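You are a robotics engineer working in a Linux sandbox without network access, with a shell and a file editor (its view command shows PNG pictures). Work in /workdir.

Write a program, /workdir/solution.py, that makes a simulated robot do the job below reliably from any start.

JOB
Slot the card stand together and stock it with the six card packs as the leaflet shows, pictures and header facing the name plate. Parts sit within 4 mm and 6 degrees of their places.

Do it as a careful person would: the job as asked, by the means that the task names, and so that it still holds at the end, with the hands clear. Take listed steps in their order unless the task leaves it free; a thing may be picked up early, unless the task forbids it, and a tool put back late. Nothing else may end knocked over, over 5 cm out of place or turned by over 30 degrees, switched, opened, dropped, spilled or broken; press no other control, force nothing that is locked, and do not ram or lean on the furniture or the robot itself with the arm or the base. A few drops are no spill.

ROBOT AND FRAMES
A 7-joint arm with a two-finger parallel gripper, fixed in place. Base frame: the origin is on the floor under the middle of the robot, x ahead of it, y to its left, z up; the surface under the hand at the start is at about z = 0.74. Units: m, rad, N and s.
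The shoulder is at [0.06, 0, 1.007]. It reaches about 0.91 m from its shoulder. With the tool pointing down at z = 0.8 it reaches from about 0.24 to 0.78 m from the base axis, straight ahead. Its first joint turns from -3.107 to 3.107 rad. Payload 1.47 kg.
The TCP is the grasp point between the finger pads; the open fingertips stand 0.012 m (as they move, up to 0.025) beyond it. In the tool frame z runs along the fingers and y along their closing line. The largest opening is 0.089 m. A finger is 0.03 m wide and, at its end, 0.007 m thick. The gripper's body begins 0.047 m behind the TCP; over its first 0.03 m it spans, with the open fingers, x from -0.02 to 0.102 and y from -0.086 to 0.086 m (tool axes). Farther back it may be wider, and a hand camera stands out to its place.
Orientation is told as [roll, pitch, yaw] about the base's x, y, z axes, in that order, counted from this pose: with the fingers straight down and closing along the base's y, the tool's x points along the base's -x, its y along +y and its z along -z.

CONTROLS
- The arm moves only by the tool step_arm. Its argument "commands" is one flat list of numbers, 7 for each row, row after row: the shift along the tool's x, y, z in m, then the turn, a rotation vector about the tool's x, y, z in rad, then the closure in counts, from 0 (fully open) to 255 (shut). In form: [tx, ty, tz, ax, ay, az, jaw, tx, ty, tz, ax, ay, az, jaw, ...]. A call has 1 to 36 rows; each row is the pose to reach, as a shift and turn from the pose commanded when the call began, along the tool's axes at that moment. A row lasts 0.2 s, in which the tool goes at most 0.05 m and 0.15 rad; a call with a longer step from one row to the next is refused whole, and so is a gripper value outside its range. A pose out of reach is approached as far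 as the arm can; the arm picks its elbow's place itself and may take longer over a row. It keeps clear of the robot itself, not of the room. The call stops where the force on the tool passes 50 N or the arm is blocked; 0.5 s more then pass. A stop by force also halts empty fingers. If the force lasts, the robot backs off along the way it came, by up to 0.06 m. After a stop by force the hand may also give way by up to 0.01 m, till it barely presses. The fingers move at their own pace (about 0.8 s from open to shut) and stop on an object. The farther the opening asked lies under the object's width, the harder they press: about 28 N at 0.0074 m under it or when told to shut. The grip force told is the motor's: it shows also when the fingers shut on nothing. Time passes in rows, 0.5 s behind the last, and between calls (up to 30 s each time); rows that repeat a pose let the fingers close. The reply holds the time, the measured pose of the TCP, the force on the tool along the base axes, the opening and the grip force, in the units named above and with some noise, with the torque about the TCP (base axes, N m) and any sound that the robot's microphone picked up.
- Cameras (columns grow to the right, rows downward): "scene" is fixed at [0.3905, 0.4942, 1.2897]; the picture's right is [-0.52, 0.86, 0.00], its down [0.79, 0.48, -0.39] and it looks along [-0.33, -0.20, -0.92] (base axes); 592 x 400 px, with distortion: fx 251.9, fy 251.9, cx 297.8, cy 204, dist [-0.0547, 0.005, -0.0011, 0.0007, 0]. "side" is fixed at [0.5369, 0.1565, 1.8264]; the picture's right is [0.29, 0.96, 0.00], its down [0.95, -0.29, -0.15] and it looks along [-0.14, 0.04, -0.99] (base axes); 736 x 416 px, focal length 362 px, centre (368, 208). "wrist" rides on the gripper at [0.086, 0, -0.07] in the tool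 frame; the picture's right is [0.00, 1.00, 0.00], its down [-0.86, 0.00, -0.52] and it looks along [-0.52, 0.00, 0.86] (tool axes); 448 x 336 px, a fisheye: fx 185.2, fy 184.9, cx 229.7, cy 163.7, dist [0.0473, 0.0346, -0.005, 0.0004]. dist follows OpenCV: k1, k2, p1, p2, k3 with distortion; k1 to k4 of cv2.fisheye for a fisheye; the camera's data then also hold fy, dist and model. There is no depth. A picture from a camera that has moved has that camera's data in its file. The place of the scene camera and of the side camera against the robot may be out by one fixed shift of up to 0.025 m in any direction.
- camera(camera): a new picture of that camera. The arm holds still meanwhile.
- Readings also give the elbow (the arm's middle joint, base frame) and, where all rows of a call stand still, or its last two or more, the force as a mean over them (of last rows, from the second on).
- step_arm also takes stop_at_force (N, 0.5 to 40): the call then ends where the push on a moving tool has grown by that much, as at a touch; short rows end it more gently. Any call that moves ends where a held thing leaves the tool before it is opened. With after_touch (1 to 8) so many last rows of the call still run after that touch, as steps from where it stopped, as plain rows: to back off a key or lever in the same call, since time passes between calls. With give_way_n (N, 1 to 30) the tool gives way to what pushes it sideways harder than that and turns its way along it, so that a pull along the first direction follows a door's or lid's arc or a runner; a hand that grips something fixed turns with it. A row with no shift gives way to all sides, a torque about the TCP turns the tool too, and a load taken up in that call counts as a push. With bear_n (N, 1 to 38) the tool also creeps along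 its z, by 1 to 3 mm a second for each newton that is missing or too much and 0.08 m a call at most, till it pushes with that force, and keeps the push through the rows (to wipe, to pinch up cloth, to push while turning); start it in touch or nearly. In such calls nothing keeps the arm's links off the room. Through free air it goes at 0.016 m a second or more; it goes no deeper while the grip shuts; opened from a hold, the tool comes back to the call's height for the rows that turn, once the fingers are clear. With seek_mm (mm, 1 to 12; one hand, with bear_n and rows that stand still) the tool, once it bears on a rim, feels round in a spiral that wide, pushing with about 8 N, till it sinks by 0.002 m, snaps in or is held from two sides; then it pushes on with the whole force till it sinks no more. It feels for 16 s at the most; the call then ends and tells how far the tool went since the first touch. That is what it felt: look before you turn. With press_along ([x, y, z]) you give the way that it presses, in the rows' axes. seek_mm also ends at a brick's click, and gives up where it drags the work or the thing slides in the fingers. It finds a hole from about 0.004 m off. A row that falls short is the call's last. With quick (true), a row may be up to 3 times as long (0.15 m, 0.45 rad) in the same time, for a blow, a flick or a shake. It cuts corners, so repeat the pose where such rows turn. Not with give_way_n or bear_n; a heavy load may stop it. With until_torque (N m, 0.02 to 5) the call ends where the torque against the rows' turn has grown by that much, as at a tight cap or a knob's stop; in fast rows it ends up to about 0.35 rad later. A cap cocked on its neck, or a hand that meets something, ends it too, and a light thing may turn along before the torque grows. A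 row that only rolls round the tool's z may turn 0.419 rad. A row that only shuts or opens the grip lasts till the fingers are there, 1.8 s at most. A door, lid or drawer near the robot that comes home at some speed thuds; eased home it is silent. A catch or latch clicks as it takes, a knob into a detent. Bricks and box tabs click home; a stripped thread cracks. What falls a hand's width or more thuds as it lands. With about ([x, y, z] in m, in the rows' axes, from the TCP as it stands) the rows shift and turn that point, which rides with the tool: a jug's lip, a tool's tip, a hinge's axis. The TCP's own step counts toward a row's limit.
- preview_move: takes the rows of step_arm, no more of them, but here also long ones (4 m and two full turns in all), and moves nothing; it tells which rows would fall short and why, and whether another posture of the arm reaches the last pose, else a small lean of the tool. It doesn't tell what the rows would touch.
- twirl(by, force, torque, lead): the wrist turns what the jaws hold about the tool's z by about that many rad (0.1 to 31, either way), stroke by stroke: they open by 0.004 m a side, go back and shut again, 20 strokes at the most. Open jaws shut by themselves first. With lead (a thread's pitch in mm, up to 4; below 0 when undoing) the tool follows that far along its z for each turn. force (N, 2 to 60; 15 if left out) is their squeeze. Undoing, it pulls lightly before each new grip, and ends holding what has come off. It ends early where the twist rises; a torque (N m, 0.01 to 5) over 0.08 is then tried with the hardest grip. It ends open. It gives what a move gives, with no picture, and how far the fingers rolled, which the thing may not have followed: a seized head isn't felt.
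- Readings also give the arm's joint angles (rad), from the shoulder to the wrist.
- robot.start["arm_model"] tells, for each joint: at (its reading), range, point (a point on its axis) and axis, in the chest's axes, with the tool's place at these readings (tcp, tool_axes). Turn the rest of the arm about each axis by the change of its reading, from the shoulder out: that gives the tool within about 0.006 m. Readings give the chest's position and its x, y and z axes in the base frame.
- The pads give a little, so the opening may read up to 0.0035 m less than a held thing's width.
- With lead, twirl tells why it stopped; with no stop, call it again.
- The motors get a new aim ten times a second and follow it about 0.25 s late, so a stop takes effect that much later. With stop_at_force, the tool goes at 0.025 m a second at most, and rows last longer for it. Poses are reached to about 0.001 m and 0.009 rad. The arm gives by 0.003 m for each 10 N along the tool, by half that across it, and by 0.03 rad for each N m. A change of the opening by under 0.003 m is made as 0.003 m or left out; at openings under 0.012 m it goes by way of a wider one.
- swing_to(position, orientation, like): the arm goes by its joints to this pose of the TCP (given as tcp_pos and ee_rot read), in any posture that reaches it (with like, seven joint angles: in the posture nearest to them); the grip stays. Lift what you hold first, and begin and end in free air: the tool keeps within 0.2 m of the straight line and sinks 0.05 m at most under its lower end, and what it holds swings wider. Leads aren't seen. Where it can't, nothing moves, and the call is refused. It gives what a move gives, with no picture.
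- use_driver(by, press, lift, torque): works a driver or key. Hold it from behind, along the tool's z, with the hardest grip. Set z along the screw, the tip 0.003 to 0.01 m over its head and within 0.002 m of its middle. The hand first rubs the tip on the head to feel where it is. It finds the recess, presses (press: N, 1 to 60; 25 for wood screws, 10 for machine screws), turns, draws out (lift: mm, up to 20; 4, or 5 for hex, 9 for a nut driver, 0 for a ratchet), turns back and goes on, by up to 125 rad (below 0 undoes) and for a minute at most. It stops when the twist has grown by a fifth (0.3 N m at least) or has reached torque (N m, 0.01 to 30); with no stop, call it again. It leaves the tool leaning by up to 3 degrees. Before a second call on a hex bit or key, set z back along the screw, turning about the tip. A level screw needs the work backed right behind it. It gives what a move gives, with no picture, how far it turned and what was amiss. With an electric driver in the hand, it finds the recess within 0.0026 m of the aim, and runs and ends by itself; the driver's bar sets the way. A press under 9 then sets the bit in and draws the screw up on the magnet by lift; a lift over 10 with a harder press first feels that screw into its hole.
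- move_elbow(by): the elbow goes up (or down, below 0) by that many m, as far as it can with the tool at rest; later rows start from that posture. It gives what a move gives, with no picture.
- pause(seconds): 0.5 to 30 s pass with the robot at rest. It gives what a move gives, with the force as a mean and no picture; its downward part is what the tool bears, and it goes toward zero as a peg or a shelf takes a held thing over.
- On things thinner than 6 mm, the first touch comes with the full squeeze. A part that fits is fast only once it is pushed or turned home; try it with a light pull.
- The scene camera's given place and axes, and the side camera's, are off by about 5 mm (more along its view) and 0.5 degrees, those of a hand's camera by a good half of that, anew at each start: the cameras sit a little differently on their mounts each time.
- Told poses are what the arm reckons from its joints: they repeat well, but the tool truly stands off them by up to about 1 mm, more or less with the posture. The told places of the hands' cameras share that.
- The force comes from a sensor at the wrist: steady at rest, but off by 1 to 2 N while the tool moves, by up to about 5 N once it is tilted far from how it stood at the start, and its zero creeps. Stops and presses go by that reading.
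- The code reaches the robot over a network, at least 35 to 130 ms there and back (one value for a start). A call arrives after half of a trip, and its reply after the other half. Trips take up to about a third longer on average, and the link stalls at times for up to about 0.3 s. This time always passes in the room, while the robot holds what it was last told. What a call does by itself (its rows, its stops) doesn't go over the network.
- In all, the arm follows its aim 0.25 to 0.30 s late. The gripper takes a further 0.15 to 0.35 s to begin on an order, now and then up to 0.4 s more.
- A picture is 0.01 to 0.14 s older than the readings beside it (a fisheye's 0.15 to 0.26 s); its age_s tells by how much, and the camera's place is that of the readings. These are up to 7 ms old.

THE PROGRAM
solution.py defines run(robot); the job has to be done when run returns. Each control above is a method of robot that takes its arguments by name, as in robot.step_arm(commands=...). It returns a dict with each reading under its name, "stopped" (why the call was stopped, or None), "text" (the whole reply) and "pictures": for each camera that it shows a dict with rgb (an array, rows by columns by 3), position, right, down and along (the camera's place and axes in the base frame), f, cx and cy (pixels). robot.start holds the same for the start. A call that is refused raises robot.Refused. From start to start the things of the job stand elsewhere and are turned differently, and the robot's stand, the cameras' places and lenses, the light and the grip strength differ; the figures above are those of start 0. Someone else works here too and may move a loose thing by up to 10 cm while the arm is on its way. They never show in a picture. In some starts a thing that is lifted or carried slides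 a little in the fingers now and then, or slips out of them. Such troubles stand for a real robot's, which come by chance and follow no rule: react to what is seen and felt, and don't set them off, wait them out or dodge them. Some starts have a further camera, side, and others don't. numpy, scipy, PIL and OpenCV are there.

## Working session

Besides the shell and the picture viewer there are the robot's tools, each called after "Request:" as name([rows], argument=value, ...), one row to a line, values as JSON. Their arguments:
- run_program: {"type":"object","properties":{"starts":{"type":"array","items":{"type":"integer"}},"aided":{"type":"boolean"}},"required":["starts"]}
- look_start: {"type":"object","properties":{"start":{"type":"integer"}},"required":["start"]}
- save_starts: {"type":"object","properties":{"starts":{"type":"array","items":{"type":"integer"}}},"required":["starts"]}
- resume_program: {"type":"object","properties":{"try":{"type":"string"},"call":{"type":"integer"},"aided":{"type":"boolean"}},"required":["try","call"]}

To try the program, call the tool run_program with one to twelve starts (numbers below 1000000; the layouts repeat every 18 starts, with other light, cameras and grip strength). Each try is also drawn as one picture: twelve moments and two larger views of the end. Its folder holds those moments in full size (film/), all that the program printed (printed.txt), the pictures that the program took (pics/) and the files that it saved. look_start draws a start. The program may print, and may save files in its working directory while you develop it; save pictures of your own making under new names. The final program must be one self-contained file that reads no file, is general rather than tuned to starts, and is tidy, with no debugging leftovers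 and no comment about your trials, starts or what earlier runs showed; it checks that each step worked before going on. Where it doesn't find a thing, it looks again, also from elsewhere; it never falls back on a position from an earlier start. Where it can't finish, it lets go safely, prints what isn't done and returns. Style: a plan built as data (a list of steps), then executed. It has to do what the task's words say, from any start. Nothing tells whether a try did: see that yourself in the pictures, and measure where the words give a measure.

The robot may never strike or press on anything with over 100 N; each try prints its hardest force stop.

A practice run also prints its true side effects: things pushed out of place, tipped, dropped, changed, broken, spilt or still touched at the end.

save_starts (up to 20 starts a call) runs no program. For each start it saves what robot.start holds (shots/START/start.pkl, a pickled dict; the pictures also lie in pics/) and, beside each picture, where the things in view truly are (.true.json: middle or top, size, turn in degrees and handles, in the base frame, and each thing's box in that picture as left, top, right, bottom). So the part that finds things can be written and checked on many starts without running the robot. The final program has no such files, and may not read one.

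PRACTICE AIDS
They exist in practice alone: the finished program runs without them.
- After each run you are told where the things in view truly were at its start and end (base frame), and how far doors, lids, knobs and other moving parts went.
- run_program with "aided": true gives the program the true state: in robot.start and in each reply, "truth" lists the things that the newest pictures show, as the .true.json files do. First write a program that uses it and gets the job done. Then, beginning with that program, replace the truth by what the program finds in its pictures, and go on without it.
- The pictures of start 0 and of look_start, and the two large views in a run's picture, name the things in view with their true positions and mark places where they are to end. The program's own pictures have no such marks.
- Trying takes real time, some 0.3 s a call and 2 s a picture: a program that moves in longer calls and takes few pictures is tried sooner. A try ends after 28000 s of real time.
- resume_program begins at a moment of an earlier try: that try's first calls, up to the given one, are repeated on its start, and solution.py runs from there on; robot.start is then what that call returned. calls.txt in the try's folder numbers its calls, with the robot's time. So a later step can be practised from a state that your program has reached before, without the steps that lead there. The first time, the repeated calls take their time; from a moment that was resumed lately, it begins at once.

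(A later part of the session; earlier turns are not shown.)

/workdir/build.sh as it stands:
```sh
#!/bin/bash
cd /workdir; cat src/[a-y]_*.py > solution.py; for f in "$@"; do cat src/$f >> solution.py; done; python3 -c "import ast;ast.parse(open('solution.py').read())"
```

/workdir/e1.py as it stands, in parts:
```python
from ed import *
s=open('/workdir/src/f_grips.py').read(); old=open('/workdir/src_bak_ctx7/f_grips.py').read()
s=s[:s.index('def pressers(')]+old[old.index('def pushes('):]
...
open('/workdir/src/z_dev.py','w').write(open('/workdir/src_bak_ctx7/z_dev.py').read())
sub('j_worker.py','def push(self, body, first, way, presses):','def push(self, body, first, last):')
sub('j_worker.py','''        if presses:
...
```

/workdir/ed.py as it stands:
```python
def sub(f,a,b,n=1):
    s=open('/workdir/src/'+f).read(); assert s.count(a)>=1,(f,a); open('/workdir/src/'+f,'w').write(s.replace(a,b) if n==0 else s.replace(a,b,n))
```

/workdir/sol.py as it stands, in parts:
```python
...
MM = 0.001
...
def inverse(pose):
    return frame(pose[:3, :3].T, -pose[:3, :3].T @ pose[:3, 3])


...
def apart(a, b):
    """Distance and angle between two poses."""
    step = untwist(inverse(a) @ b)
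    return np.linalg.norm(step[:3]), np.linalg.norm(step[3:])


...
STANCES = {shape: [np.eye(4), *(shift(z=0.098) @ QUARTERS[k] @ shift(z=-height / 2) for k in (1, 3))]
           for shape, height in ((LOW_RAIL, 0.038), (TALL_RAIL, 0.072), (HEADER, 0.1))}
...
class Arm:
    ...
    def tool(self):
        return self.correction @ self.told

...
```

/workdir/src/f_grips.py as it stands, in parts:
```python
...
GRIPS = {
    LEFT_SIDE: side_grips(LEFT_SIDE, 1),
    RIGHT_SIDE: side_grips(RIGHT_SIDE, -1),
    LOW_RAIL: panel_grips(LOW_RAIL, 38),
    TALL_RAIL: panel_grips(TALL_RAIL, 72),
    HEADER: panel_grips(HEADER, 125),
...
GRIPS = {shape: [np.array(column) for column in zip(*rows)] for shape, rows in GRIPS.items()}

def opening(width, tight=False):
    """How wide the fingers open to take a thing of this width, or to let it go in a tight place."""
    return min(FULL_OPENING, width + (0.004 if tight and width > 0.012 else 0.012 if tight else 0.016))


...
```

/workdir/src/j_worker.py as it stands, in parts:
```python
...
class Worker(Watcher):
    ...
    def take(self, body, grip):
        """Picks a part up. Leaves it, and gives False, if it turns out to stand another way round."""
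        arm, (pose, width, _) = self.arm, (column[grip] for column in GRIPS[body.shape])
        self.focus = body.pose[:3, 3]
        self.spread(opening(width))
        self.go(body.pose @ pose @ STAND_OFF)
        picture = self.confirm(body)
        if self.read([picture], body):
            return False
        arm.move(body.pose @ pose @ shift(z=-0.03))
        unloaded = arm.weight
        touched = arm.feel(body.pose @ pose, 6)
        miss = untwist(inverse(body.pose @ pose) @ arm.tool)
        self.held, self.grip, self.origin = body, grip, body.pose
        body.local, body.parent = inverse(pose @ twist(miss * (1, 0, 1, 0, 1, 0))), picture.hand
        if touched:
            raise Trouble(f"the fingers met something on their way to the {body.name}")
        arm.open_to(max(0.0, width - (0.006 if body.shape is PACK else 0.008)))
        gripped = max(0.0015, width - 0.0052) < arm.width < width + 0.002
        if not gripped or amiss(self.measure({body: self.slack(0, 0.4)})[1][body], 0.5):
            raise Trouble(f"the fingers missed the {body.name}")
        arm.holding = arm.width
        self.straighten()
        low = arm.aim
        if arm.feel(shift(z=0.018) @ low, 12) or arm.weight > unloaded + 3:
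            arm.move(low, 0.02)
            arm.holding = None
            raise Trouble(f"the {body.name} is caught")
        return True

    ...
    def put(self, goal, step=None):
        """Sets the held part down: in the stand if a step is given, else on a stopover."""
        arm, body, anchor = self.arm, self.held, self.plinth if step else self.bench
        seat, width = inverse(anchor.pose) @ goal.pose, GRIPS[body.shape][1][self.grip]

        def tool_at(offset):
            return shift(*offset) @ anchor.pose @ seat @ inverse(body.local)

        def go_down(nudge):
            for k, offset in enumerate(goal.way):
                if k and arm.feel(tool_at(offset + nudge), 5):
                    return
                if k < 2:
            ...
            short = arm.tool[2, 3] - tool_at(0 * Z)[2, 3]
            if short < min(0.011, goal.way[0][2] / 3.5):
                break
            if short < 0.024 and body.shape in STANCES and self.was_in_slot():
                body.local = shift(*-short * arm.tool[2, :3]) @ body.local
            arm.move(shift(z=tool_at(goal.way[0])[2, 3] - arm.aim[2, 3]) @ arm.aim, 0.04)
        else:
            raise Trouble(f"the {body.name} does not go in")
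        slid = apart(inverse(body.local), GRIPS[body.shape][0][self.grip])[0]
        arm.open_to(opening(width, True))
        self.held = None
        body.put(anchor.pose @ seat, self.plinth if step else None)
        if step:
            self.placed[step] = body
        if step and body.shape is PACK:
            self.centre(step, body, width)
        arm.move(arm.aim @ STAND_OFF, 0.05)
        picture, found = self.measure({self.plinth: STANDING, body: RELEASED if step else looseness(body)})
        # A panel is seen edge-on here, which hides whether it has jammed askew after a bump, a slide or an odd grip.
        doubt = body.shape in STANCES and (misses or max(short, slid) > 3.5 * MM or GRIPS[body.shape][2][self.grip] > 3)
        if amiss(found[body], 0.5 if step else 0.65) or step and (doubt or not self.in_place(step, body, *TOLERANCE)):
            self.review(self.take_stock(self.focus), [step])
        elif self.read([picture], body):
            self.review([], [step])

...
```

```bash
cd /workdir && python3 - <<'E'
from ed import sub
sub('j_worker.py','''        slid = apart(inverse(body.local), GRIPS[body.shape][0][self.grip])[0]
''','''        high = arm.tool[2, 3] - (anchor.pose @ seat @ hold)[2, 3]
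''')
sub('j_worker.py','''        seat, width = inverse(anchor.pose) @ goal.pose, GRIPS[body.shape][1][self.grip]
''','''        seat, (hold, width, weakness) = inverse(anchor.pose) @ goal.pose, grip_of(body.shape, self.grip)
''')
sub('j_worker.py','''        doubt = body.shape in STANCES and (misses or max(short, slid) > 3.5 * MM or GRIPS[body.shape][2][self.grip] > 3)
''','''        doubt = body.shape in STANCES and (misses or high > 3 * MM or weakness > 3)
''')
sub('j_worker.py','''        arm, (pose, width, _) = self.arm, (column[grip] for column in GRIPS[body.shape])
''','''        arm, (pose, width, _) = self.arm, grip_of(body.shape, grip)
''')
sub('f_grips.py','''def opening(width, tight=False):''','''def grip_of(shape, number):
    return [column[number] for column in GRIPS[shape]]


def opening(width, tight=False):''')
E
awk 'length>120' src/[a-y]_*.py; ./build.sh z_dev.py
```

```text
(no output)
```

Request:
run_program(starts=[312,313,314,315,316,317,318,319,320,321,322,323], aided=true)

```text
start 312: the program ran to its end; ended at 774 s after 380 calls; force stops 0; side effects: none; picture: runs/080_start312/film.png
truly, at the start (base frame, m): stand plinth middle [0.391, 0.175, 0.755], turned 149.0 degrees; stepped side middle [0.287, 0.416, 0.824], turned -135.0 degrees; stepped side middle [0.331, 0.46, 0.824], turned -135.0 degrees; low rail middle [0.191, 0.32, 0.771], turned -45.0 degrees; tall rail middle [0.222, 0.351, 0.788], turned -45.0 degrees; tall rail middle [0.254, 0.383, 0.788], turned -45.0 degrees; header panel middle [0.368, 0.496, 0.814], turned -45.0 degrees; divided shelf middle [0.685, 0.107, 0.772], turned -45.0 degrees; strawberry card pack middle [0.604, 0.064, 0.784], turned -114.0 degrees; strawberry card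 pack middle [0.598, -0.092, 0.784], turned 120.0 degrees; divided shelf middle [0.731, 0.153, 0.772], turned -45.0 degrees; sunflower card pack middle [0.747, -0.021, 0.784], turned 48.0 degrees; sunflower card pack middle [0.674, 0.001, 0.784], turned 131.0 degrees; divided shelf middle [0.551, 0.326, 0.772], turned -45.0 degrees; rose card pack middle [0.798, 0.154, 0.784], turned 126.0 degrees; rose card pack middle [0.542, 0.0, 0.784], turned -63.0 degrees
truly, at the end (base frame, m): stand plinth middle [0.391, 0.175, 0.755], turned 149.0 degrees; stepped side middle [0.461, 0.133, 0.825], turned 149.0 degrees; stepped side middle [0.322, 0.216, 0.825], turned 149.0 degrees; low rail middle [0.418, 0.22, 0.786], turned -31.0 degrees; tall rail middle [0.4, 0.19, 0.803], turned -31.0 degrees; tall rail middle [0.382, 0.16, 0.837], turned -31.0 degrees; header panel middle [0.364, 0.13, 0.897], turned 149.0 degrees; divided shelf middle [0.373, 0.144, 0.864], turned 149.0 degrees; strawberry card pack middle [0.373, 0.226, 0.813], turned 149.0 degrees; strawberry card pack middle [0.447, 0.182, 0.813], turned 149.0 degrees; divided shelf middle [0.391, 0.174, 0.83], turned 149.0 degrees; sunflower card pack middle [0.428, 0.152, 0.847], turned 150.0 degrees; sunflower card pack middle [0.354, 0.197, 0.847], turned 150.0 degrees; divided shelf middle [0.409, 0.204, 0.796], turned -31.0 degrees; rose card pack middle [0.336, 0.167, 0.881], turned 149.0 degrees; rose card pack middle [0.411, 0.123, 0.881], turned 149.0 degrees
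The stand is built and stocked.
review left side redo []; review tall rail redo []; move rose pack aside w76 lean 15>15; centred sunflower pack; centred strawberry pack; t692 #92 TROUBLE the fingers missed the strawberry pack strawberry pack z0.833; lose strawberry pack | worst 1.8

start 313: the program ran to its end; ended at 1282 s after 554 calls; force stops 0; side effects: none; picture: runs/080_start313/film.png
truly, at the start (base frame, m): stand plinth middle [0.486, 0.253, 0.755], turned -41.0 degrees; stepped side middle [0.39, 0.484, 0.824], turned -137.0 degrees; stepped side middle [0.435, 0.527, 0.824], turned -137.0 degrees; low rail middle [0.291, 0.39, 0.771], turned -47.0 degrees; tall rail middle [0.323, 0.421, 0.788], turned -47.0 degrees; tall rail middle [0.356, 0.452, 0.788], turned -47.0 degrees; header panel middle [0.472, 0.562, 0.814], turned -47.0 degrees; divided shelf middle [0.78, 0.165, 0.772], turned -47.0 degrees; strawberry card pack middle [0.863, 0.063, 0.784], turned 7.0 degrees; strawberry card pack middle [0.634, 0.015, 0.784], turned -52.0 degrees; divided shelf middle [0.91, 0.187, 0.772], turned -93.0 degrees; sunflower card pack middle [0.696, 0.067, 0.784], turned 43.0 degrees; sunflower card pack middle [0.676, 0.145, 0.784], turned -143.0 degrees; divided shelf middle [0.604, 0.38, 0.772], turned 91.0 degrees; rose card pack middle [0.685, -0.096, 0.784], turned 124.0 degrees; rose card pack middle [0.741, -0.053, 0.784], turned 55.0 degrees
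truly, at the end (base frame, m): stand plinth middle [0.486, 0.253, 0.755], turned -41.0 degrees; stepped side middle [0.426, 0.307, 0.825], turned -42.0 degrees; stepped side middle [0.547, 0.2, 0.825], turned -42.0 degrees; low rail middle [0.452, 0.214, 0.786], turned -41.0 degrees; tall rail middle [0.475, 0.24, 0.803], turned 139.0 degrees; tall rail middle [0.498, 0.267, 0.837], turned 139.0 degrees; header panel middle [0.521, 0.293, 0.897], turned -41.0 degrees; divided shelf middle [0.464, 0.228, 0.796], turned -42.0 degrees; strawberry card pack middle [0.495, 0.198, 0.813], turned -42.0 degrees; strawberry card pack middle [0.432, 0.255, 0.813], turned -42.0 degrees; divided shelf middle [0.51, 0.28, 0.864], turned -41.0 degrees; sunflower card pack middle [0.455, 0.282, 0.847], turned -42.0 degrees; sunflower card pack middle [0.519, 0.224, 0.847], turned -41.0 degrees; divided shelf middle [0.487, 0.254, 0.83], turned -41.0 degrees; rose card pack middle [0.477, 0.309, 0.881], turned -42.0 degrees; rose card pack middle [0.543, 0.251, 0.881], turned -42.0 degrees
The stand is built and stocked.
move shelf aside w4 lean 45>45; review low rail redo []; review tall rail redo []; lose sunflower pack; t323 #46 TROUBLE the sunflower pack is not where it was None z0.861; t510 #72 TROUBLE the part slipped out of the fingers rose pack z1.082; lose rose pack; read turned rose pack; move rose pack aside w20 lean 15>15; move rose pack aside w20 lean 55>35; t747 #98 TROUBLE the part slipped out of the fingers sunflower pack z1.015; lose sunflower pack; t822 #109 TROUBLE the part slipped out of the fingers strawberry pack z1.033; lose strawberry pack; read turned strawberry pack; move strawberry pack aside w20 lean 25>65; t890 #115 TROUBLE the part slipped out of the fingers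 strawberry pack z0.901; lose strawberry pack; move strawberry pack aside w20 lean 25>65; t948 #120 TROUBLE the part slipped out of the fingers strawberry pack z0.917; lose strawberry pack; move strawberry pack aside w76 lean 15>15; t1016 #125 TROUBLE the part slipped out of the fingers strawberry pack z0.935; lose strawberry pack; move strawberry pack aside w76 lean 15>15; move strawberry pack aside w76 lean 28>62; move strawberry pack aside w20 lean 25>25 | worst 1.9

start 314: the program ran to its end; ended at 825 s after 385 calls; force stops 0; side effects: none; picture: runs/080_start314/film.png
truly, at the start (base frame, m): stand plinth middle [0.448, 0.146, 0.755], turned 78.0 degrees; stepped side middle [0.33, 0.358, 0.824], turned -135.0 degrees; stepped side middle [0.374, 0.402, 0.824], turned -135.0 degrees; low rail middle [0.233, 0.262, 0.771], turned -45.0 degrees; tall rail middle [0.265, 0.293, 0.788], turned -45.0 degrees; tall rail middle [0.297, 0.325, 0.788], turned -45.0 degrees; header panel middle [0.41, 0.438, 0.814], turned -45.0 degrees; divided shelf middle [0.728, 0.049, 0.772], turned -45.0 degrees; strawberry card pack middle [0.804, -0.071, 0.784], turned 41.0 degrees; strawberry card pack middle [0.766, -0.183, 0.753], turned 75.0 degrees; divided shelf middle [0.861, 0.091, 0.772], turned -148.0 degrees; sunflower card pack middle [0.718, -0.039, 0.784], turned -42.0 degrees; sunflower card pack middle [0.577, -0.03, 0.784], turned 32.0 degrees; divided shelf middle [0.594, 0.269, 0.772], turned -45.0 degrees; rose card pack middle [0.636, 0.042, 0.784], turned -42.0 degrees; rose card pack middle [0.653, -0.088, 0.784], turned 95.0 degrees
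truly, at the end (base frame, m): stand plinth middle [0.448, 0.146, 0.755], turned 78.0 degrees; stepped side middle [0.431, 0.067, 0.825], turned 78.0 degrees; stepped side middle [0.465, 0.225, 0.825], turned 78.0 degrees; low rail middle [0.499, 0.135, 0.786], turned 78.0 degrees; tall rail middle [0.465, 0.142, 0.803], turned -102.0 degrees; tall rail middle [0.431, 0.149, 0.837], turned -102.0 degrees; header panel middle [0.397, 0.157, 0.897], turned 78.0 degrees; divided shelf middle [0.447, 0.146, 0.83], turned 78.0 degrees; strawberry card pack middle [0.492, 0.181, 0.813], turned 78.0 degrees; strawberry card pack middle [0.472, 0.096, 0.813], turned 78.0 degrees; divided shelf middle [0.481, 0.139, 0.796], turned -102.0 degrees; sunflower card pack middle [0.457, 0.188, 0.847], turned 78.0 degrees; sunflower card pack middle [0.439, 0.103, 0.847], turned 78.0 degrees; divided shelf middle [0.414, 0.154, 0.864], turned 78.0 degrees; rose card pack middle [0.405, 0.111, 0.881], turned 78.0 degrees; rose card pack middle [0.423, 0.195, 0.881], turned 78.0 degrees
The stand is built and stocked.
move shelf aside w29 lean 35>35; move strawberry pack aside w76 lean 52>35; read turned strawberry pack; move strawberry pack aside w76 lean 25>65; move strawberry pack aside w76 lean 28>62; centred strawberry pack | worst 1.9

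start 315: the program ran to its end; ended at 690 s after 366 calls; force stops 0; side effects: none; picture: runs/080_start315/film.png
truly, at the start (base frame, m): stand plinth middle [0.486, 0.257, 0.755], turned 54.0 degrees; stepped side middle [0.307, 0.453, 0.824], turned -131.0 degrees; stepped side middle [0.348, 0.5, 0.824], turned -131.0 degrees; low rail middle [0.218, 0.35, 0.771], turned -41.0 degrees; tall rail middle [0.248, 0.384, 0.788], turned -41.0 degrees; tall rail middle [0.277, 0.418, 0.788], turned -41.0 degrees; header panel middle [0.382, 0.539, 0.814], turned -41.0 degrees; divided shelf middle [0.727, 0.174, 0.772], turned -41.0 degrees; strawberry card pack middle [0.593, 0.111, 0.784], turned -38.0 degrees; strawberry card pack middle [0.676, 0.002, 0.784], turned 20.0 degrees; divided shelf middle [0.84, 0.242, 0.772], turned 23.0 degrees; sunflower card pack middle [0.723, 0.085, 0.784], turned -38.0 degrees; sunflower card pack middle [0.555, 0.049, 0.784], turned 62.0 degrees; divided shelf middle [0.565, 0.404, 0.772], turned -47.0 degrees; rose card pack middle [0.584, -0.031, 0.784], turned -49.0 degrees; rose card pack middle [0.771, 0.024, 0.784], turned -135.0 degrees
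truly, at the end (base frame, m): stand plinth middle [0.486, 0.257, 0.755], turned 54.0 degrees; stepped side middle [0.438, 0.192, 0.825], turned 54.0 degrees; stepped side middle [0.534, 0.323, 0.825], turned 54.0 degrees; low rail middle [0.528, 0.226, 0.786], turned 54.0 degrees; tall rail middle [0.499, 0.247, 0.803], turned -126.0 degrees; tall rail middle [0.471, 0.268, 0.837], turned 54.0 degrees; header panel middle [0.443, 0.289, 0.897], turned 53.0 degrees; divided shelf middle [0.457, 0.279, 0.864], turned 53.0 degrees; strawberry card pack middle [0.488, 0.201, 0.813], turned 54.0 degrees; strawberry card pack middle [0.54, 0.27, 0.813], turned 54.0 degrees; divided shelf middle [0.485, 0.258, 0.83], turned 54.0 degrees; sunflower card pack middle [0.459, 0.222, 0.847], turned 54.0 degrees; sunflower card pack middle [0.511, 0.291, 0.847], turned 54.0 degrees; divided shelf middle [0.514, 0.238, 0.796], turned -126.0 degrees; rose card pack middle [0.432, 0.243, 0.881], turned 53.0 degrees; rose card pack middle [0.483, 0.312, 0.881], turned 54.0 degrees
The stand is built and stocked.
move shelf aside w29 lean 35>35; review left side redo []; review right side redo []; review low rail redo []; review header redo []; review shelf redo [] | worst 2.1

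start 316: the program ran to its end; ended at 1573 s after 621 calls; force stops 0; side effects: stand sunflower1 on the floor; picture: runs/080_start316/film.png
truly, at the start (base frame, m): stand plinth middle [0.437, 0.243, 0.755], turned -129.0 degrees; stepped side middle [0.324, 0.421, 0.824], turned -134.0 degrees; stepped side middle [0.367, 0.465, 0.824], turned -134.0 degrees; low rail middle [0.229, 0.323, 0.771], turned -44.0 degrees; tall rail middle [0.26, 0.355, 0.788], turned -44.0 degrees; tall rail middle [0.292, 0.387, 0.788], turned -44.0 degrees; header panel middle [0.403, 0.502, 0.814], turned -44.0 degrees; divided shelf middle [0.727, 0.118, 0.772], turned -44.0 degrees; strawberry card pack middle [0.598, 0.054, 0.784], turned -74.0 degrees; strawberry card pack middle [0.699, -0.126, 0.783], turned 102.0 degrees; divided shelf middle [0.869, 0.179, 0.772], turned 75.0 degrees; sunflower card pack middle [0.737, 0.026, 0.784], turned -55.0 degrees; sunflower card pack middle [0.531, -0.017, 0.784], turned -27.0 degrees; divided shelf middle [0.59, 0.335, 0.772], turned -44.0 degrees; rose card pack middle [0.635, 0.109, 0.784], turned -41.0 degrees; rose card pack middle [0.714, -0.042, 0.784], turned 102.0 degrees
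truly, at the end (base frame, m): stand plinth middle [0.438, 0.243, 0.755], turned -130.0 degrees; stepped side middle [0.49, 0.305, 0.825], turned -130.0 degrees; stepped side middle [0.387, 0.18, 0.825], turned -130.0 degrees; low rail middle [0.398, 0.276, 0.786], turned -130.0 degrees; tall rail middle [0.425, 0.253, 0.803], turned 50.0 degrees; tall rail middle [0.452, 0.231, 0.837], turned 50.0 degrees; header panel middle [0.479, 0.209, 0.897], turned -130.0 degrees; divided shelf middle [0.465, 0.22, 0.864], turned -130.0 degrees; strawberry card pack middle [0.598, 0.054, 0.784], turned -74.0 degrees; strawberry card pack middle [0.699, -0.126, 0.783], turned 102.0 degrees; divided shelf middle [0.439, 0.243, 0.83], turned 50.0 degrees; sunflower card pack middle [0.182, -0.296, 0.01], turned 27.0 degrees; sunflower card pack middle [0.466, 0.277, 0.847], turned -130.0 degrees; divided shelf middle [0.413, 0.265, 0.796], turned 50.0 degrees; rose card pack middle [0.494, 0.254, 0.881], turned -130.0 degrees; rose card pack middle [0.438, 0.187, 0.881], turned -130.0 degrees
Stopped at: install sunflower pack, because no sunflower pack can be taken.
Not in place: sunflower pack, strawberry pack, strawberry pack
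move shelf aside w4 lean 35>35; review header redo []; review shelf redo []; t584 #80 TROUBLE the part slipped out of the fingers sunflower pack z1.079; lose sunflower pack; t704 #99 TROUBLE no sunflower pack can be taken None z1.035; t845 #118 TROUBLE no sunflower pack can be taken None z1.035; t991 #137 TROUBLE no sunflower pack can be taken None z1.035; t1128 #156 TROUBLE no sunflower pack can be taken None z1.035; t1263 #175 TROUBLE no sunflower pack can be taken None z1.035; t1404 #194 TROUBLE no sunflower pack can be taken None z1.036 | worst 2.0

start 317: the program ran to its end; ended at 764 s after 369 calls; force stops 0; side effects: none; picture: runs/080_start317/film.png
truly, at the start (base frame, m): stand plinth middle [0.493, 0.207, 0.755], turned -138.0 degrees; stepped side middle [0.371, 0.399, 0.824], turned -134.0 degrees; stepped side middle [0.414, 0.443, 0.824], turned -134.0 degrees; low rail middle [0.276, 0.301, 0.771], turned -44.0 degrees; tall rail middle [0.307, 0.333, 0.788], turned -44.0 degrees; tall rail middle [0.339, 0.365, 0.788], turned -44.0 degrees; header panel middle [0.45, 0.48, 0.814], turned -44.0 degrees; divided shelf middle [0.797, 0.093, 0.772], turned 125.0 degrees; strawberry card pack middle [0.636, 0.04, 0.784], turned -41.0 degrees; strawberry card pack middle [0.634, -0.113, 0.784], turned -38.0 degrees; divided shelf middle [0.801, 0.178, 0.772], turned 140.0 degrees; sunflower card pack middle [0.771, 0.023, 0.784], turned -41.0 degrees; sunflower card pack middle [0.591, -0.006, 0.784], turned -48.0 degrees; divided shelf middle [0.663, 0.293, 0.772], turned 132.0 degrees; rose card pack middle [0.699, 0.075, 0.784], turned -112.0 degrees; rose card pack middle [0.813, -0.064, 0.784], turned -65.0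 degrees
truly, at the end (base frame, m): stand plinth middle [0.493, 0.207, 0.755], turned -138.0 degrees; stepped side middle [0.554, 0.261, 0.825], turned -138.0 degrees; stepped side middle [0.433, 0.153, 0.825], turned -138.0 degrees; low rail middle [0.458, 0.246, 0.786], turned 42.0 degrees; tall rail middle [0.482, 0.22, 0.803], turned 42.0 degrees; tall rail middle [0.505, 0.193, 0.837], turned 42.0 degrees; header panel middle [0.528, 0.167, 0.897], turned -138.0 degrees; divided shelf middle [0.517, 0.18, 0.864], turned 42.0 degrees; strawberry card pack middle [0.502, 0.262, 0.813], turned -138.0 degrees; strawberry card pack middle [0.437, 0.204, 0.813], turned -138.0 degrees; divided shelf middle [0.494, 0.207, 0.83], turned 42.0 degrees; sunflower card pack middle [0.46, 0.178, 0.847], turned -138.0 degrees; sunflower card pack middle [0.525, 0.236, 0.847], turned -138.0 degrees; divided shelf middle [0.471, 0.233, 0.796], turned -138.0 degrees; rose card pack middle [0.484, 0.152, 0.881], turned -138.0 degrees; rose card pack middle [0.548, 0.21, 0.881], turned -138.0 degrees
The stand is built and stocked.
review left side redo []; review right side redo []; lose rose pack; t328 #46 TROUBLE the rose pack is not where it was None z0.855; read turned rose pack | worst 1.5

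start 318: the program ran to its end; ended at 1190 s after 540 calls; force stops 0; side effects: none; picture: runs/080_start318/film.png
truly, at the start (base frame, m): stand plinth middle [0.371, 0.22, 0.755], turned 84.0 degrees; stepped side middle [0.231, 0.446, 0.824], turned -135.0 degrees; stepped side middle [0.275, 0.489, 0.824], turned -135.0 degrees; low rail middle [0.134, 0.349, 0.771], turned -45.0 degrees; tall rail middle [0.166, 0.381, 0.788], turned -45.0 degrees; tall rail middle [0.198, 0.413, 0.788], turned -45.0 degrees; header panel middle [0.312, 0.526, 0.814], turned -45.0 degrees; divided shelf middle [0.628, 0.136, 0.772], turned -45.0 degrees; strawberry card pack middle [0.49, 0.083, 0.784], turned -42.0 degrees; strawberry card pack middle [0.534, -0.075, 0.784], turned -149.0 degrees; divided shelf middle [0.717, 0.053, 0.772], turned 47.0 degrees; sunflower card pack middle [0.769, 0.197, 0.784], turned -129.0 degrees; sunflower card pack middle [0.606, 0.06, 0.784], turned -64.0 degrees; divided shelf middle [0.495, 0.355, 0.772], turned -45.0 degrees; rose card pack middle [0.636, 0.215, 0.784], turned 142.0 degrees; rose card pack middle [0.699, 0.137, 0.784], turned -28.0 degrees
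truly, at the end (base frame, m): stand plinth middle [0.371, 0.22, 0.755], turned 84.0 degrees; stepped side middle [0.363, 0.14, 0.825], turned 84.0 degrees; stepped side middle [0.379, 0.301, 0.825], turned 84.0 degrees; low rail middle [0.423, 0.215, 0.786], turned -96.0 degrees; tall rail middle [0.388, 0.219, 0.803], turned -96.0 degrees; tall rail middle [0.353, 0.222, 0.837], turned -96.0 degrees; header panel middle [0.319, 0.225, 0.897], turned 84.0 degrees; divided shelf middle [0.336, 0.224, 0.864], turned 84.0 degrees; strawberry card pack middle [0.41, 0.26, 0.813], turned 85.0 degrees; strawberry card pack middle [0.403, 0.173, 0.813], turned 85.0 degrees; divided shelf middle [0.37, 0.221, 0.83], turned -96.0 degrees; sunflower card pack middle [0.375, 0.264, 0.847], turned 85.0 degrees; sunflower card pack middle [0.367, 0.177, 0.847], turned 85.0 degrees; divided shelf middle [0.405, 0.218, 0.796], turned -96.0 degrees; rose card pack middle [0.332, 0.181, 0.881], turned 84.0 degrees; rose card pack middle [0.341, 0.267, 0.881], turned 84.0 degrees
The stand is built and stocked.
t196 #23 TROUBLE the left side does not go in left side z0.892; t593 #75 TROUBLE the part slipped out of the fingers rose pack z1.083; lose rose pack; move rose pack aside w76 lean 0>0; t663 #80 TROUBLE the part slipped out of the fingers rose pack z0.934; lose rose pack; move rose pack aside w76 lean 14>0; move rose pack aside w76 lean 28>62; read turned rose pack; move rose pack aside w20 lean 35>55; t977 #110 TROUBLE the part slipped out of the fingers sunflower pack z1.006; lose sunflower pack; read turned sunflower pack; move sunflower pack aside w20 lean 55>35; centred strawberry pack | worst 1.9

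start 319: the program ran to its end; ended at 708 s after 368 calls; force stops 0; side effects: none; picture: runs/080_start319/film.png
truly, at the start (base frame, m): stand plinth middle [0.464, 0.346, 0.755], turned 153.0 degrees; stepped side middle [0.301, 0.538, 0.824], turned -132.0 degrees; stepped side middle [0.342, 0.584, 0.824], turned -132.0 degrees; low rail middle [0.209, 0.437, 0.771], turned -42.0 degrees; tall rail middle [0.239, 0.47, 0.788], turned -42.0 degrees; tall rail middle [0.269, 0.504, 0.788], turned -42.0 degrees; header panel middle [0.377, 0.622, 0.814], turned -42.0 degrees; divided shelf middle [0.714, 0.25, 0.772], turned -42.0 degrees; strawberry card pack middle [0.625, 0.194, 0.784], turned -128.0 degrees; strawberry card pack middle [0.554, 0.066, 0.784], turned -50.0 degrees; divided shelf middle [0.758, 0.298, 0.772], turned -42.0 degrees; sunflower card pack middle [0.856, 0.28, 0.784], turned -32.0 degrees; sunflower card pack middle [0.535, 0.142, 0.784], turned -46.0 degrees; divided shelf middle [0.595, 0.446, 0.772], turned 118.0 degrees; rose card pack middle [0.718, 0.168, 0.784], turned -76.0 degrees; rose card pack middle [0.678, 0.014, 0.784], turned -143.0 degrees
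truly, at the end (base frame, m): stand plinth middle [0.464, 0.346, 0.755], turned 153.0 degrees; stepped side middle [0.536, 0.309, 0.825], turned 153.0 degrees; stepped side middle [0.391, 0.382, 0.825], turned 153.0 degrees; low rail middle [0.487, 0.392, 0.786], turned 153.0 degrees; tall rail middle [0.471, 0.361, 0.803], turned -27.0 degrees; tall rail middle [0.455, 0.33, 0.837], turned -27.0 degrees; header panel middle [0.44, 0.298, 0.897], turned 153.0 degrees; divided shelf middle [0.464, 0.345, 0.83], turned 153.0 degrees; strawberry card pack middle [0.44, 0.396, 0.813], turned 154.0 degrees; strawberry card pack middle [0.517, 0.356, 0.813], turned 154.0 degrees; divided shelf middle [0.448, 0.313, 0.864], turned 154.0 degrees; sunflower card pack middle [0.426, 0.365, 0.847], turned 154.0 degrees; sunflower card pack middle [0.502, 0.326, 0.847], turned 153.0 degrees; divided shelf middle [0.479, 0.376, 0.796], turned 153.0 degrees; rose card pack middle [0.41, 0.334, 0.881], turned 154.0 degrees; rose card pack middle [0.486, 0.295, 0.881], turned 153.0 degrees
The stand is built and stocked.
move sunflower pack aside w76 lean 45>45; review left side redo []; review header redo []; centred strawberry pack | worst 1.4

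start 320: the program ran to its end; ended at 719 s after 347 calls; force stops 0; side effects: none; picture: runs/080_start320/film.png
truly, at the start (base frame, m): stand plinth middle [0.544, 0.152, 0.755], turned -32.0 degrees; stepped side middle [0.392, 0.38, 0.824], turned -134.0 degrees; stepped side middle [0.435, 0.425, 0.824], turned -134.0 degrees; low rail middle [0.297, 0.282, 0.771], turned -44.0 degrees; tall rail middle [0.328, 0.314, 0.788], turned -44.0 degrees; tall rail middle [0.36, 0.347, 0.788], turned -44.0 degrees; header panel middle [0.47, 0.462, 0.814], turned -44.0 degrees; divided shelf middle [0.796, 0.08, 0.772], turned -44.0 degrees; strawberry card pack middle [0.66, 0.024, 0.784], turned -41.0 degrees; strawberry card pack middle [0.698, -0.102, 0.784], turned -48.0 degrees; divided shelf middle [0.916, 0.113, 0.772], turned -32.0 degrees; sunflower card pack middle [0.657, -0.115, 0.784], turned 137.0 degrees; sunflower card pack middle [0.615, -0.023, 0.784], turned -48.0 degrees; divided shelf middle [0.658, 0.296, 0.772], turned -44.0 degrees; rose card pack middle [0.726, 0.057, 0.784], turned 97.0 degrees; rose card pack middle [0.781, -0.048, 0.784], turned -51.0 degrees
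truly, at the end (base frame, m): stand plinth middle [0.544, 0.152, 0.755], turned -32.0 degrees; stepped side middle [0.476, 0.195, 0.825], turned -32.0 degrees; stepped side middle [0.613, 0.109, 0.825], turned -32.0 degrees; low rail middle [0.516, 0.108, 0.786], turned -32.0 degrees; tall rail middle [0.535, 0.138, 0.803], turned 148.0 degrees; tall rail middle [0.554, 0.167, 0.837], turned 148.0 degrees; header panel middle [0.572, 0.197, 0.897], turned -32.0 degrees; divided shelf middle [0.545, 0.153, 0.83], turned -32.0 degrees; strawberry card pack middle [0.489, 0.144, 0.813], turned -32.0 degrees; strawberry card pack middle [0.563, 0.099, 0.813], turned -32.0 degrees; divided shelf middle [0.564, 0.182, 0.864], turned -32.0 degrees; sunflower card pack middle [0.582, 0.129, 0.847], turned -32.0 degrees; sunflower card pack middle [0.508, 0.174, 0.847], turned -32.0 degrees; divided shelf middle [0.527, 0.123, 0.796], turned 148.0 degrees; rose card pack middle [0.526, 0.203, 0.881], turned -32.0 degrees; rose card pack middle [0.599, 0.158, 0.881], turned -32.0 degrees
The stand is built and stocked.
move shelf aside w29 lean 62>62; review tall rail redo []; review shelf redo [] | worst 1.7

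start 321: the program ran to its end; ended at 648 s after 328 calls; force stops 0; side effects: none; picture: runs/080_start321/film.png
truly, at the start (base frame, m): stand plinth middle [0.442, 0.134, 0.755], turned 45.0 degrees; stepped side middle [0.299, 0.389, 0.824], turned -135.0 degrees; stepped side middle [0.342, 0.433, 0.824], turned -135.0 degrees; low rail middle [0.203, 0.292, 0.771], turned -45.0 degrees; tall rail middle [0.235, 0.324, 0.788], turned -45.0 degrees; tall rail middle [0.266, 0.356, 0.788], turned -45.0 degrees; header panel middle [0.379, 0.47, 0.814], turned -45.0 degrees; divided shelf middle [0.7, 0.084, 0.772], turned -45.0 degrees; strawberry card pack middle [0.563, 0.029, 0.784], turned -42.0 degrees; strawberry card pack middle [0.561, -0.082, 0.784], turned -157.0 degrees; divided shelf middle [0.834, 0.154, 0.772], turned 4.0 degrees; sunflower card pack middle [0.661, -0.077, 0.784], turned 155.0 degrees; sunflower card pack middle [0.517, -0.017, 0.784], turned -49.0 degrees; divided shelf middle [0.564, 0.302, 0.772], turned -45.0 degrees; rose card pack middle [0.621, 0.05, 0.784], turned -82.0 degrees; rose card pack middle [0.626, -0.15, 0.784], turned 103.0 degrees
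truly, at the end (base frame, m): stand plinth middle [0.442, 0.134, 0.755], turned 45.0 degrees; stepped side middle [0.385, 0.077, 0.825], turned 45.0 degrees; stepped side middle [0.499, 0.191, 0.825], turned 45.0 degrees; low rail middle [0.479, 0.097, 0.786], turned 45.0 degrees; tall rail middle [0.454, 0.122, 0.803], turned -135.0 degrees; tall rail middle [0.429, 0.146, 0.837], turned -135.0 degrees; header panel middle [0.405, 0.171, 0.897], turned 45.0 degrees; divided shelf middle [0.417, 0.159, 0.864], turned 45.0 degrees; strawberry card pack middle [0.436, 0.078, 0.813], turned 45.0 degrees; strawberry card pack middle [0.496, 0.139, 0.813], turned 45.0 degrees; divided shelf middle [0.466, 0.11, 0.796], turned -135.0 degrees; sunflower card pack middle [0.473, 0.164, 0.847], turned 45.0 degrees; sunflower card pack middle [0.412, 0.104, 0.847], turned 45.0 degrees; divided shelf middle [0.441, 0.134, 0.83], turned -135.0 degrees; rose card pack middle [0.448, 0.189, 0.881], turned 45.0 degrees; rose card pack middle [0.387, 0.128, 0.881], turned 45.0 degrees
The stand is built and stocked.
review left side redo []; move shelf aside w29 lean 25>25 | worst 1.7

start 322: the program ran to its end; ended at 950 s after 407 calls; force stops 0; side effects: none; picture: runs/080_start322/film.png
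truly, at the start (base frame, m): stand plinth middle [0.524, -0.015, 0.755], turned -90.0 degrees; stepped side middle [0.543, 0.235, 0.824], turned 180.0 degrees; stepped side middle [0.605, 0.234, 0.824], turned 180.0 degrees; low rail middle [0.406, 0.236, 0.771], turned -90.0 degrees; tall rail middle [0.451, 0.235, 0.788], turned -90.0 degrees; tall rail middle [0.496, 0.235, 0.788], turned -90.0 degrees; header panel middle [0.656, 0.234, 0.814], turned -90.0 degrees; divided shelf middle [0.614, -0.297, 0.772], turned 89.0 degrees; strawberry card pack middle [0.471, -0.237, 0.784], turned 95.0 degrees; strawberry card pack middle [0.42, -0.453, 0.75], turned -10.0 degrees; divided shelf middle [0.667, -0.266, 0.772], turned -90.0 degrees; sunflower card pack middle [0.541, -0.292, 0.784], turned -159.0 degrees; sunflower card pack middle [0.38, -0.296, 0.784], turned 103.0 degrees; divided shelf middle [0.664, -0.016, 0.772], turned -90.0 degrees; rose card pack middle [0.425, -0.257, 0.784], turned 95.0 degrees; rose card pack middle [0.551, -0.456, 0.75], turned -172.0 degrees
truly, at the end (base frame, m): stand plinth middle [0.525, -0.015, 0.755], turned -90.0 degrees; stepped side middle [0.526, 0.066, 0.825], turned -90.0 degrees; stepped side middle [0.524, -0.096, 0.825], turned -90.0 degrees; low rail middle [0.472, -0.015, 0.786], turned 90.0 degrees; tall rail middle [0.508, -0.015, 0.803], turned 90.0 degrees; tall rail middle [0.543, -0.015, 0.837], turned 90.0 degrees; header panel middle [0.578, -0.016, 0.897], turned -90.0 degrees; divided shelf middle [0.526, -0.015, 0.83], turned -90.0 degrees; strawberry card pack middle [0.49, 0.029, 0.813], turned -90.0 degrees; strawberry card pack middle [0.49, -0.057, 0.813], turned -90.0 degrees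; divided shelf middle [0.56, -0.015, 0.864], turned -90.0 degrees; sunflower card pack middle [0.525, -0.058, 0.847], turned -91.0 degrees; sunflower card pack middle [0.526, 0.029, 0.847], turned -90.0 degrees; divided shelf middle [0.491, -0.014, 0.796], turned 89.0 degrees; rose card pack middle [0.561, 0.028, 0.881], turned -90.0 degrees; rose card pack middle [0.561, -0.058, 0.881], turned -90.0 degrees
The stand is built and stocked.
swung low rail -1.2 0.3 8.3 -0.5 -0.6 0.1; move rose pack aside w76 lean 15>15; move rose pack aside w76 lean 35>55; move strawberry pack aside w76 lean 30>60; read turned strawberry pack; move strawberry pack aside w20 lean 0>0; move strawberry pack aside w20 lean 55>35 | worst 1.8

start 323: the program ran to its end; ended at 781 s after 401 calls; force stops 0; side effects: none; picture: runs/080_start323/film.png
truly, at the start (base frame, m): stand plinth middle [0.554, 0.123, 0.755], turned 143.0 degrees; stepped side middle [0.393, 0.348, 0.824], turned -133.0 degrees; stepped side middle [0.436, 0.393, 0.824], turned -133.0 degrees; low rail middle [0.3, 0.249, 0.771], turned -43.0 degrees; tall rail middle [0.331, 0.282, 0.788], turned -43.0 degrees; tall rail middle [0.361, 0.315, 0.788], turned -43.0 degrees; header panel middle [0.471, 0.431, 0.814], turned -43.0 degrees; divided shelf middle [0.801, 0.051, 0.772], turned -43.0 degrees; strawberry card pack middle [0.684, -0.015, 0.784], turned -128.0 degrees; strawberry card pack middle [0.79, -0.157, 0.784], turned -145.0 degrees; divided shelf middle [0.926, 0.04, 0.772], turned 116.0 degrees; sunflower card pack middle [0.766, -0.02, 0.784], turned -12.0 degrees; sunflower card pack middle [0.62, -0.053, 0.784], turned -47.0 degrees; divided shelf middle [0.634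, 0.251, 0.772], turned 133.0 degrees; rose card pack middle [0.762, -0.117, 0.784], turned -137.0 degrees; rose card pack middle [0.68, -0.111, 0.784], turned 30.0 degrees
truly, at the end (base frame, m): stand plinth middle [0.555, 0.123, 0.755], turned 143.0 degrees; stepped side middle [0.619, 0.073, 0.825], turned 143.0 degrees; stepped side middle [0.49, 0.171, 0.825], turned 143.0 degrees; low rail middle [0.586, 0.164, 0.786], turned 143.0 degrees; tall rail middle [0.565, 0.136, 0.803], turned -37.0 degrees; tall rail middle [0.544, 0.108, 0.837], turned -37.0 degrees; header panel middle [0.523, 0.081, 0.897], turned 143.0 degrees; divided shelf middle [0.576, 0.149, 0.796], turned 143.0 degrees; strawberry card pack middle [0.543, 0.176, 0.813], turned 143.0 degrees; strawberry card pack middle [0.611, 0.124, 0.813], turned 143.0 degrees; divided shelf middle [0.533, 0.094, 0.864], turned -37.0 degrees; sunflower card pack middle [0.521, 0.149, 0.847], turned 143.0 degrees; sunflower card pack middle [0.59, 0.096, 0.847], turned 143.0 degrees; divided shelf middle [0.554, 0.121, 0.83], turned 143.0 degrees; rose card pack middle [0.499, 0.121, 0.881], turned 143.0 degrees; rose card pack middle [0.568, 0.068, 0.881], turned 143.0 degrees
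The stand is built and stocked.
move shelf aside w4 lean 45>45; t134 #17 TROUBLE the part slipped out of the fingers left side z0.894; lose left side; review left side redo []; review right side redo []; review tall rail redo []; review header redo []; centred strawberry pack | worst 1.7
```

```bash
cd /workdir; grep -n "t584" -B8 -A6 runs/080_start316/detail.txt | cut -c1-220; grep -n "^[0-9]* 5[6-9][0-9]\.[0-9] s" runs/080_start316/calls.txt | cut -c1-200
```

```text
142-76 t549 centre sunflower pack 0.94/159 d[-0.4 -0.6 0.1 0.0 -0.0 -0.0] hand[-0.2 -0.3 0.7] shelf:0.46
143-77 t551 put sunflower pack 0.99/137 d[0.0 -0.1 0.2 0.5 -0.2 0.4] hand[-0.4 0.0 0.5] 
144-move sunflower pack final w76 lean 0>0
145-78 t564 take sunflower pack 0.99/142 d[0.7 0.5 0.1 0.0 -0.0 0.1] hand[-0.9 -1.2 0.3] 
146-  feel False 0.1 0.6 0.1 -0.0 0.1 0.2 | 0.1 0.1 0.3
147-79 t568 take sunflower pack 0.98/197 d[-0.3 0.1 -0.8 -0.0 0.0 -0.1] hand[-1.1 -1.4 0.5] 
148-  feel False 0.1 0.2 0.1 -0.0 0.1 0.2 | 0.5 0.1 -0.3
149-  >> 584.4 ['heard: thud', 'stopped in row 28: the held thing left the tool; the commanded pose is now the measured one'] stopped in row 28: the held thing left the tool; the commanded pose is now the measured one
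150:** t584 #80 TROUBLE the part slipped out of the fingers sunflower pack z1.079
151-   at ['attempt', 'install', 'advance', 'shift_part', 'shift_part', 'put', 'go', 'follow', 'send']
152-** lose sunflower pack
153-  >> 585.7 ['heard: thud'] None
154-  feel False -0.2 -0.3 -0.1 0.0 0.0 0.0 | 0.2 0.6 0.0
155-adjust 3 #83 -3.6 0.8 -5.5 -0.1 -0.2 0.1 rack:0.99 low :0.89 tall:0.80 tall:0.64 left:0.81 righ:0.86 head:0.89 plin:0.96 stra:0.96 stra:0.00 sunf:0.98 rose:0.90 rose:0.99 shel:0.81 shel:0.62 shel:0.80
156-  find sunflower pack False 3 0.48/115 3s [ 337.1  598.   829.2 -116.6  -41.8  112.4] sound 0.00
282:282 560.9 s step_arm
283:283 563.6 s step_arm
284:284 563.7 s camera
285:285 565.0 s step_arm
286:286 566.8 s step_arm
287:287 568.1 s step_arm
288:288 568.2 s camera
289:289 569.6 s step_arm
290:290 578.3 s step_arm
291:291 584.4 s step_arm
292:292 585.7 s step_arm
293:293 588.1 s step_arm
294:294 589.9 s step_arm
295:295 592.3 s step_arm
296:296 593.2 s move_elbow
297:297 593.2 s camera
298:298 597.7 s step_arm
299:299 598.8 s move_elbow
300:300 598.9 s camera
```

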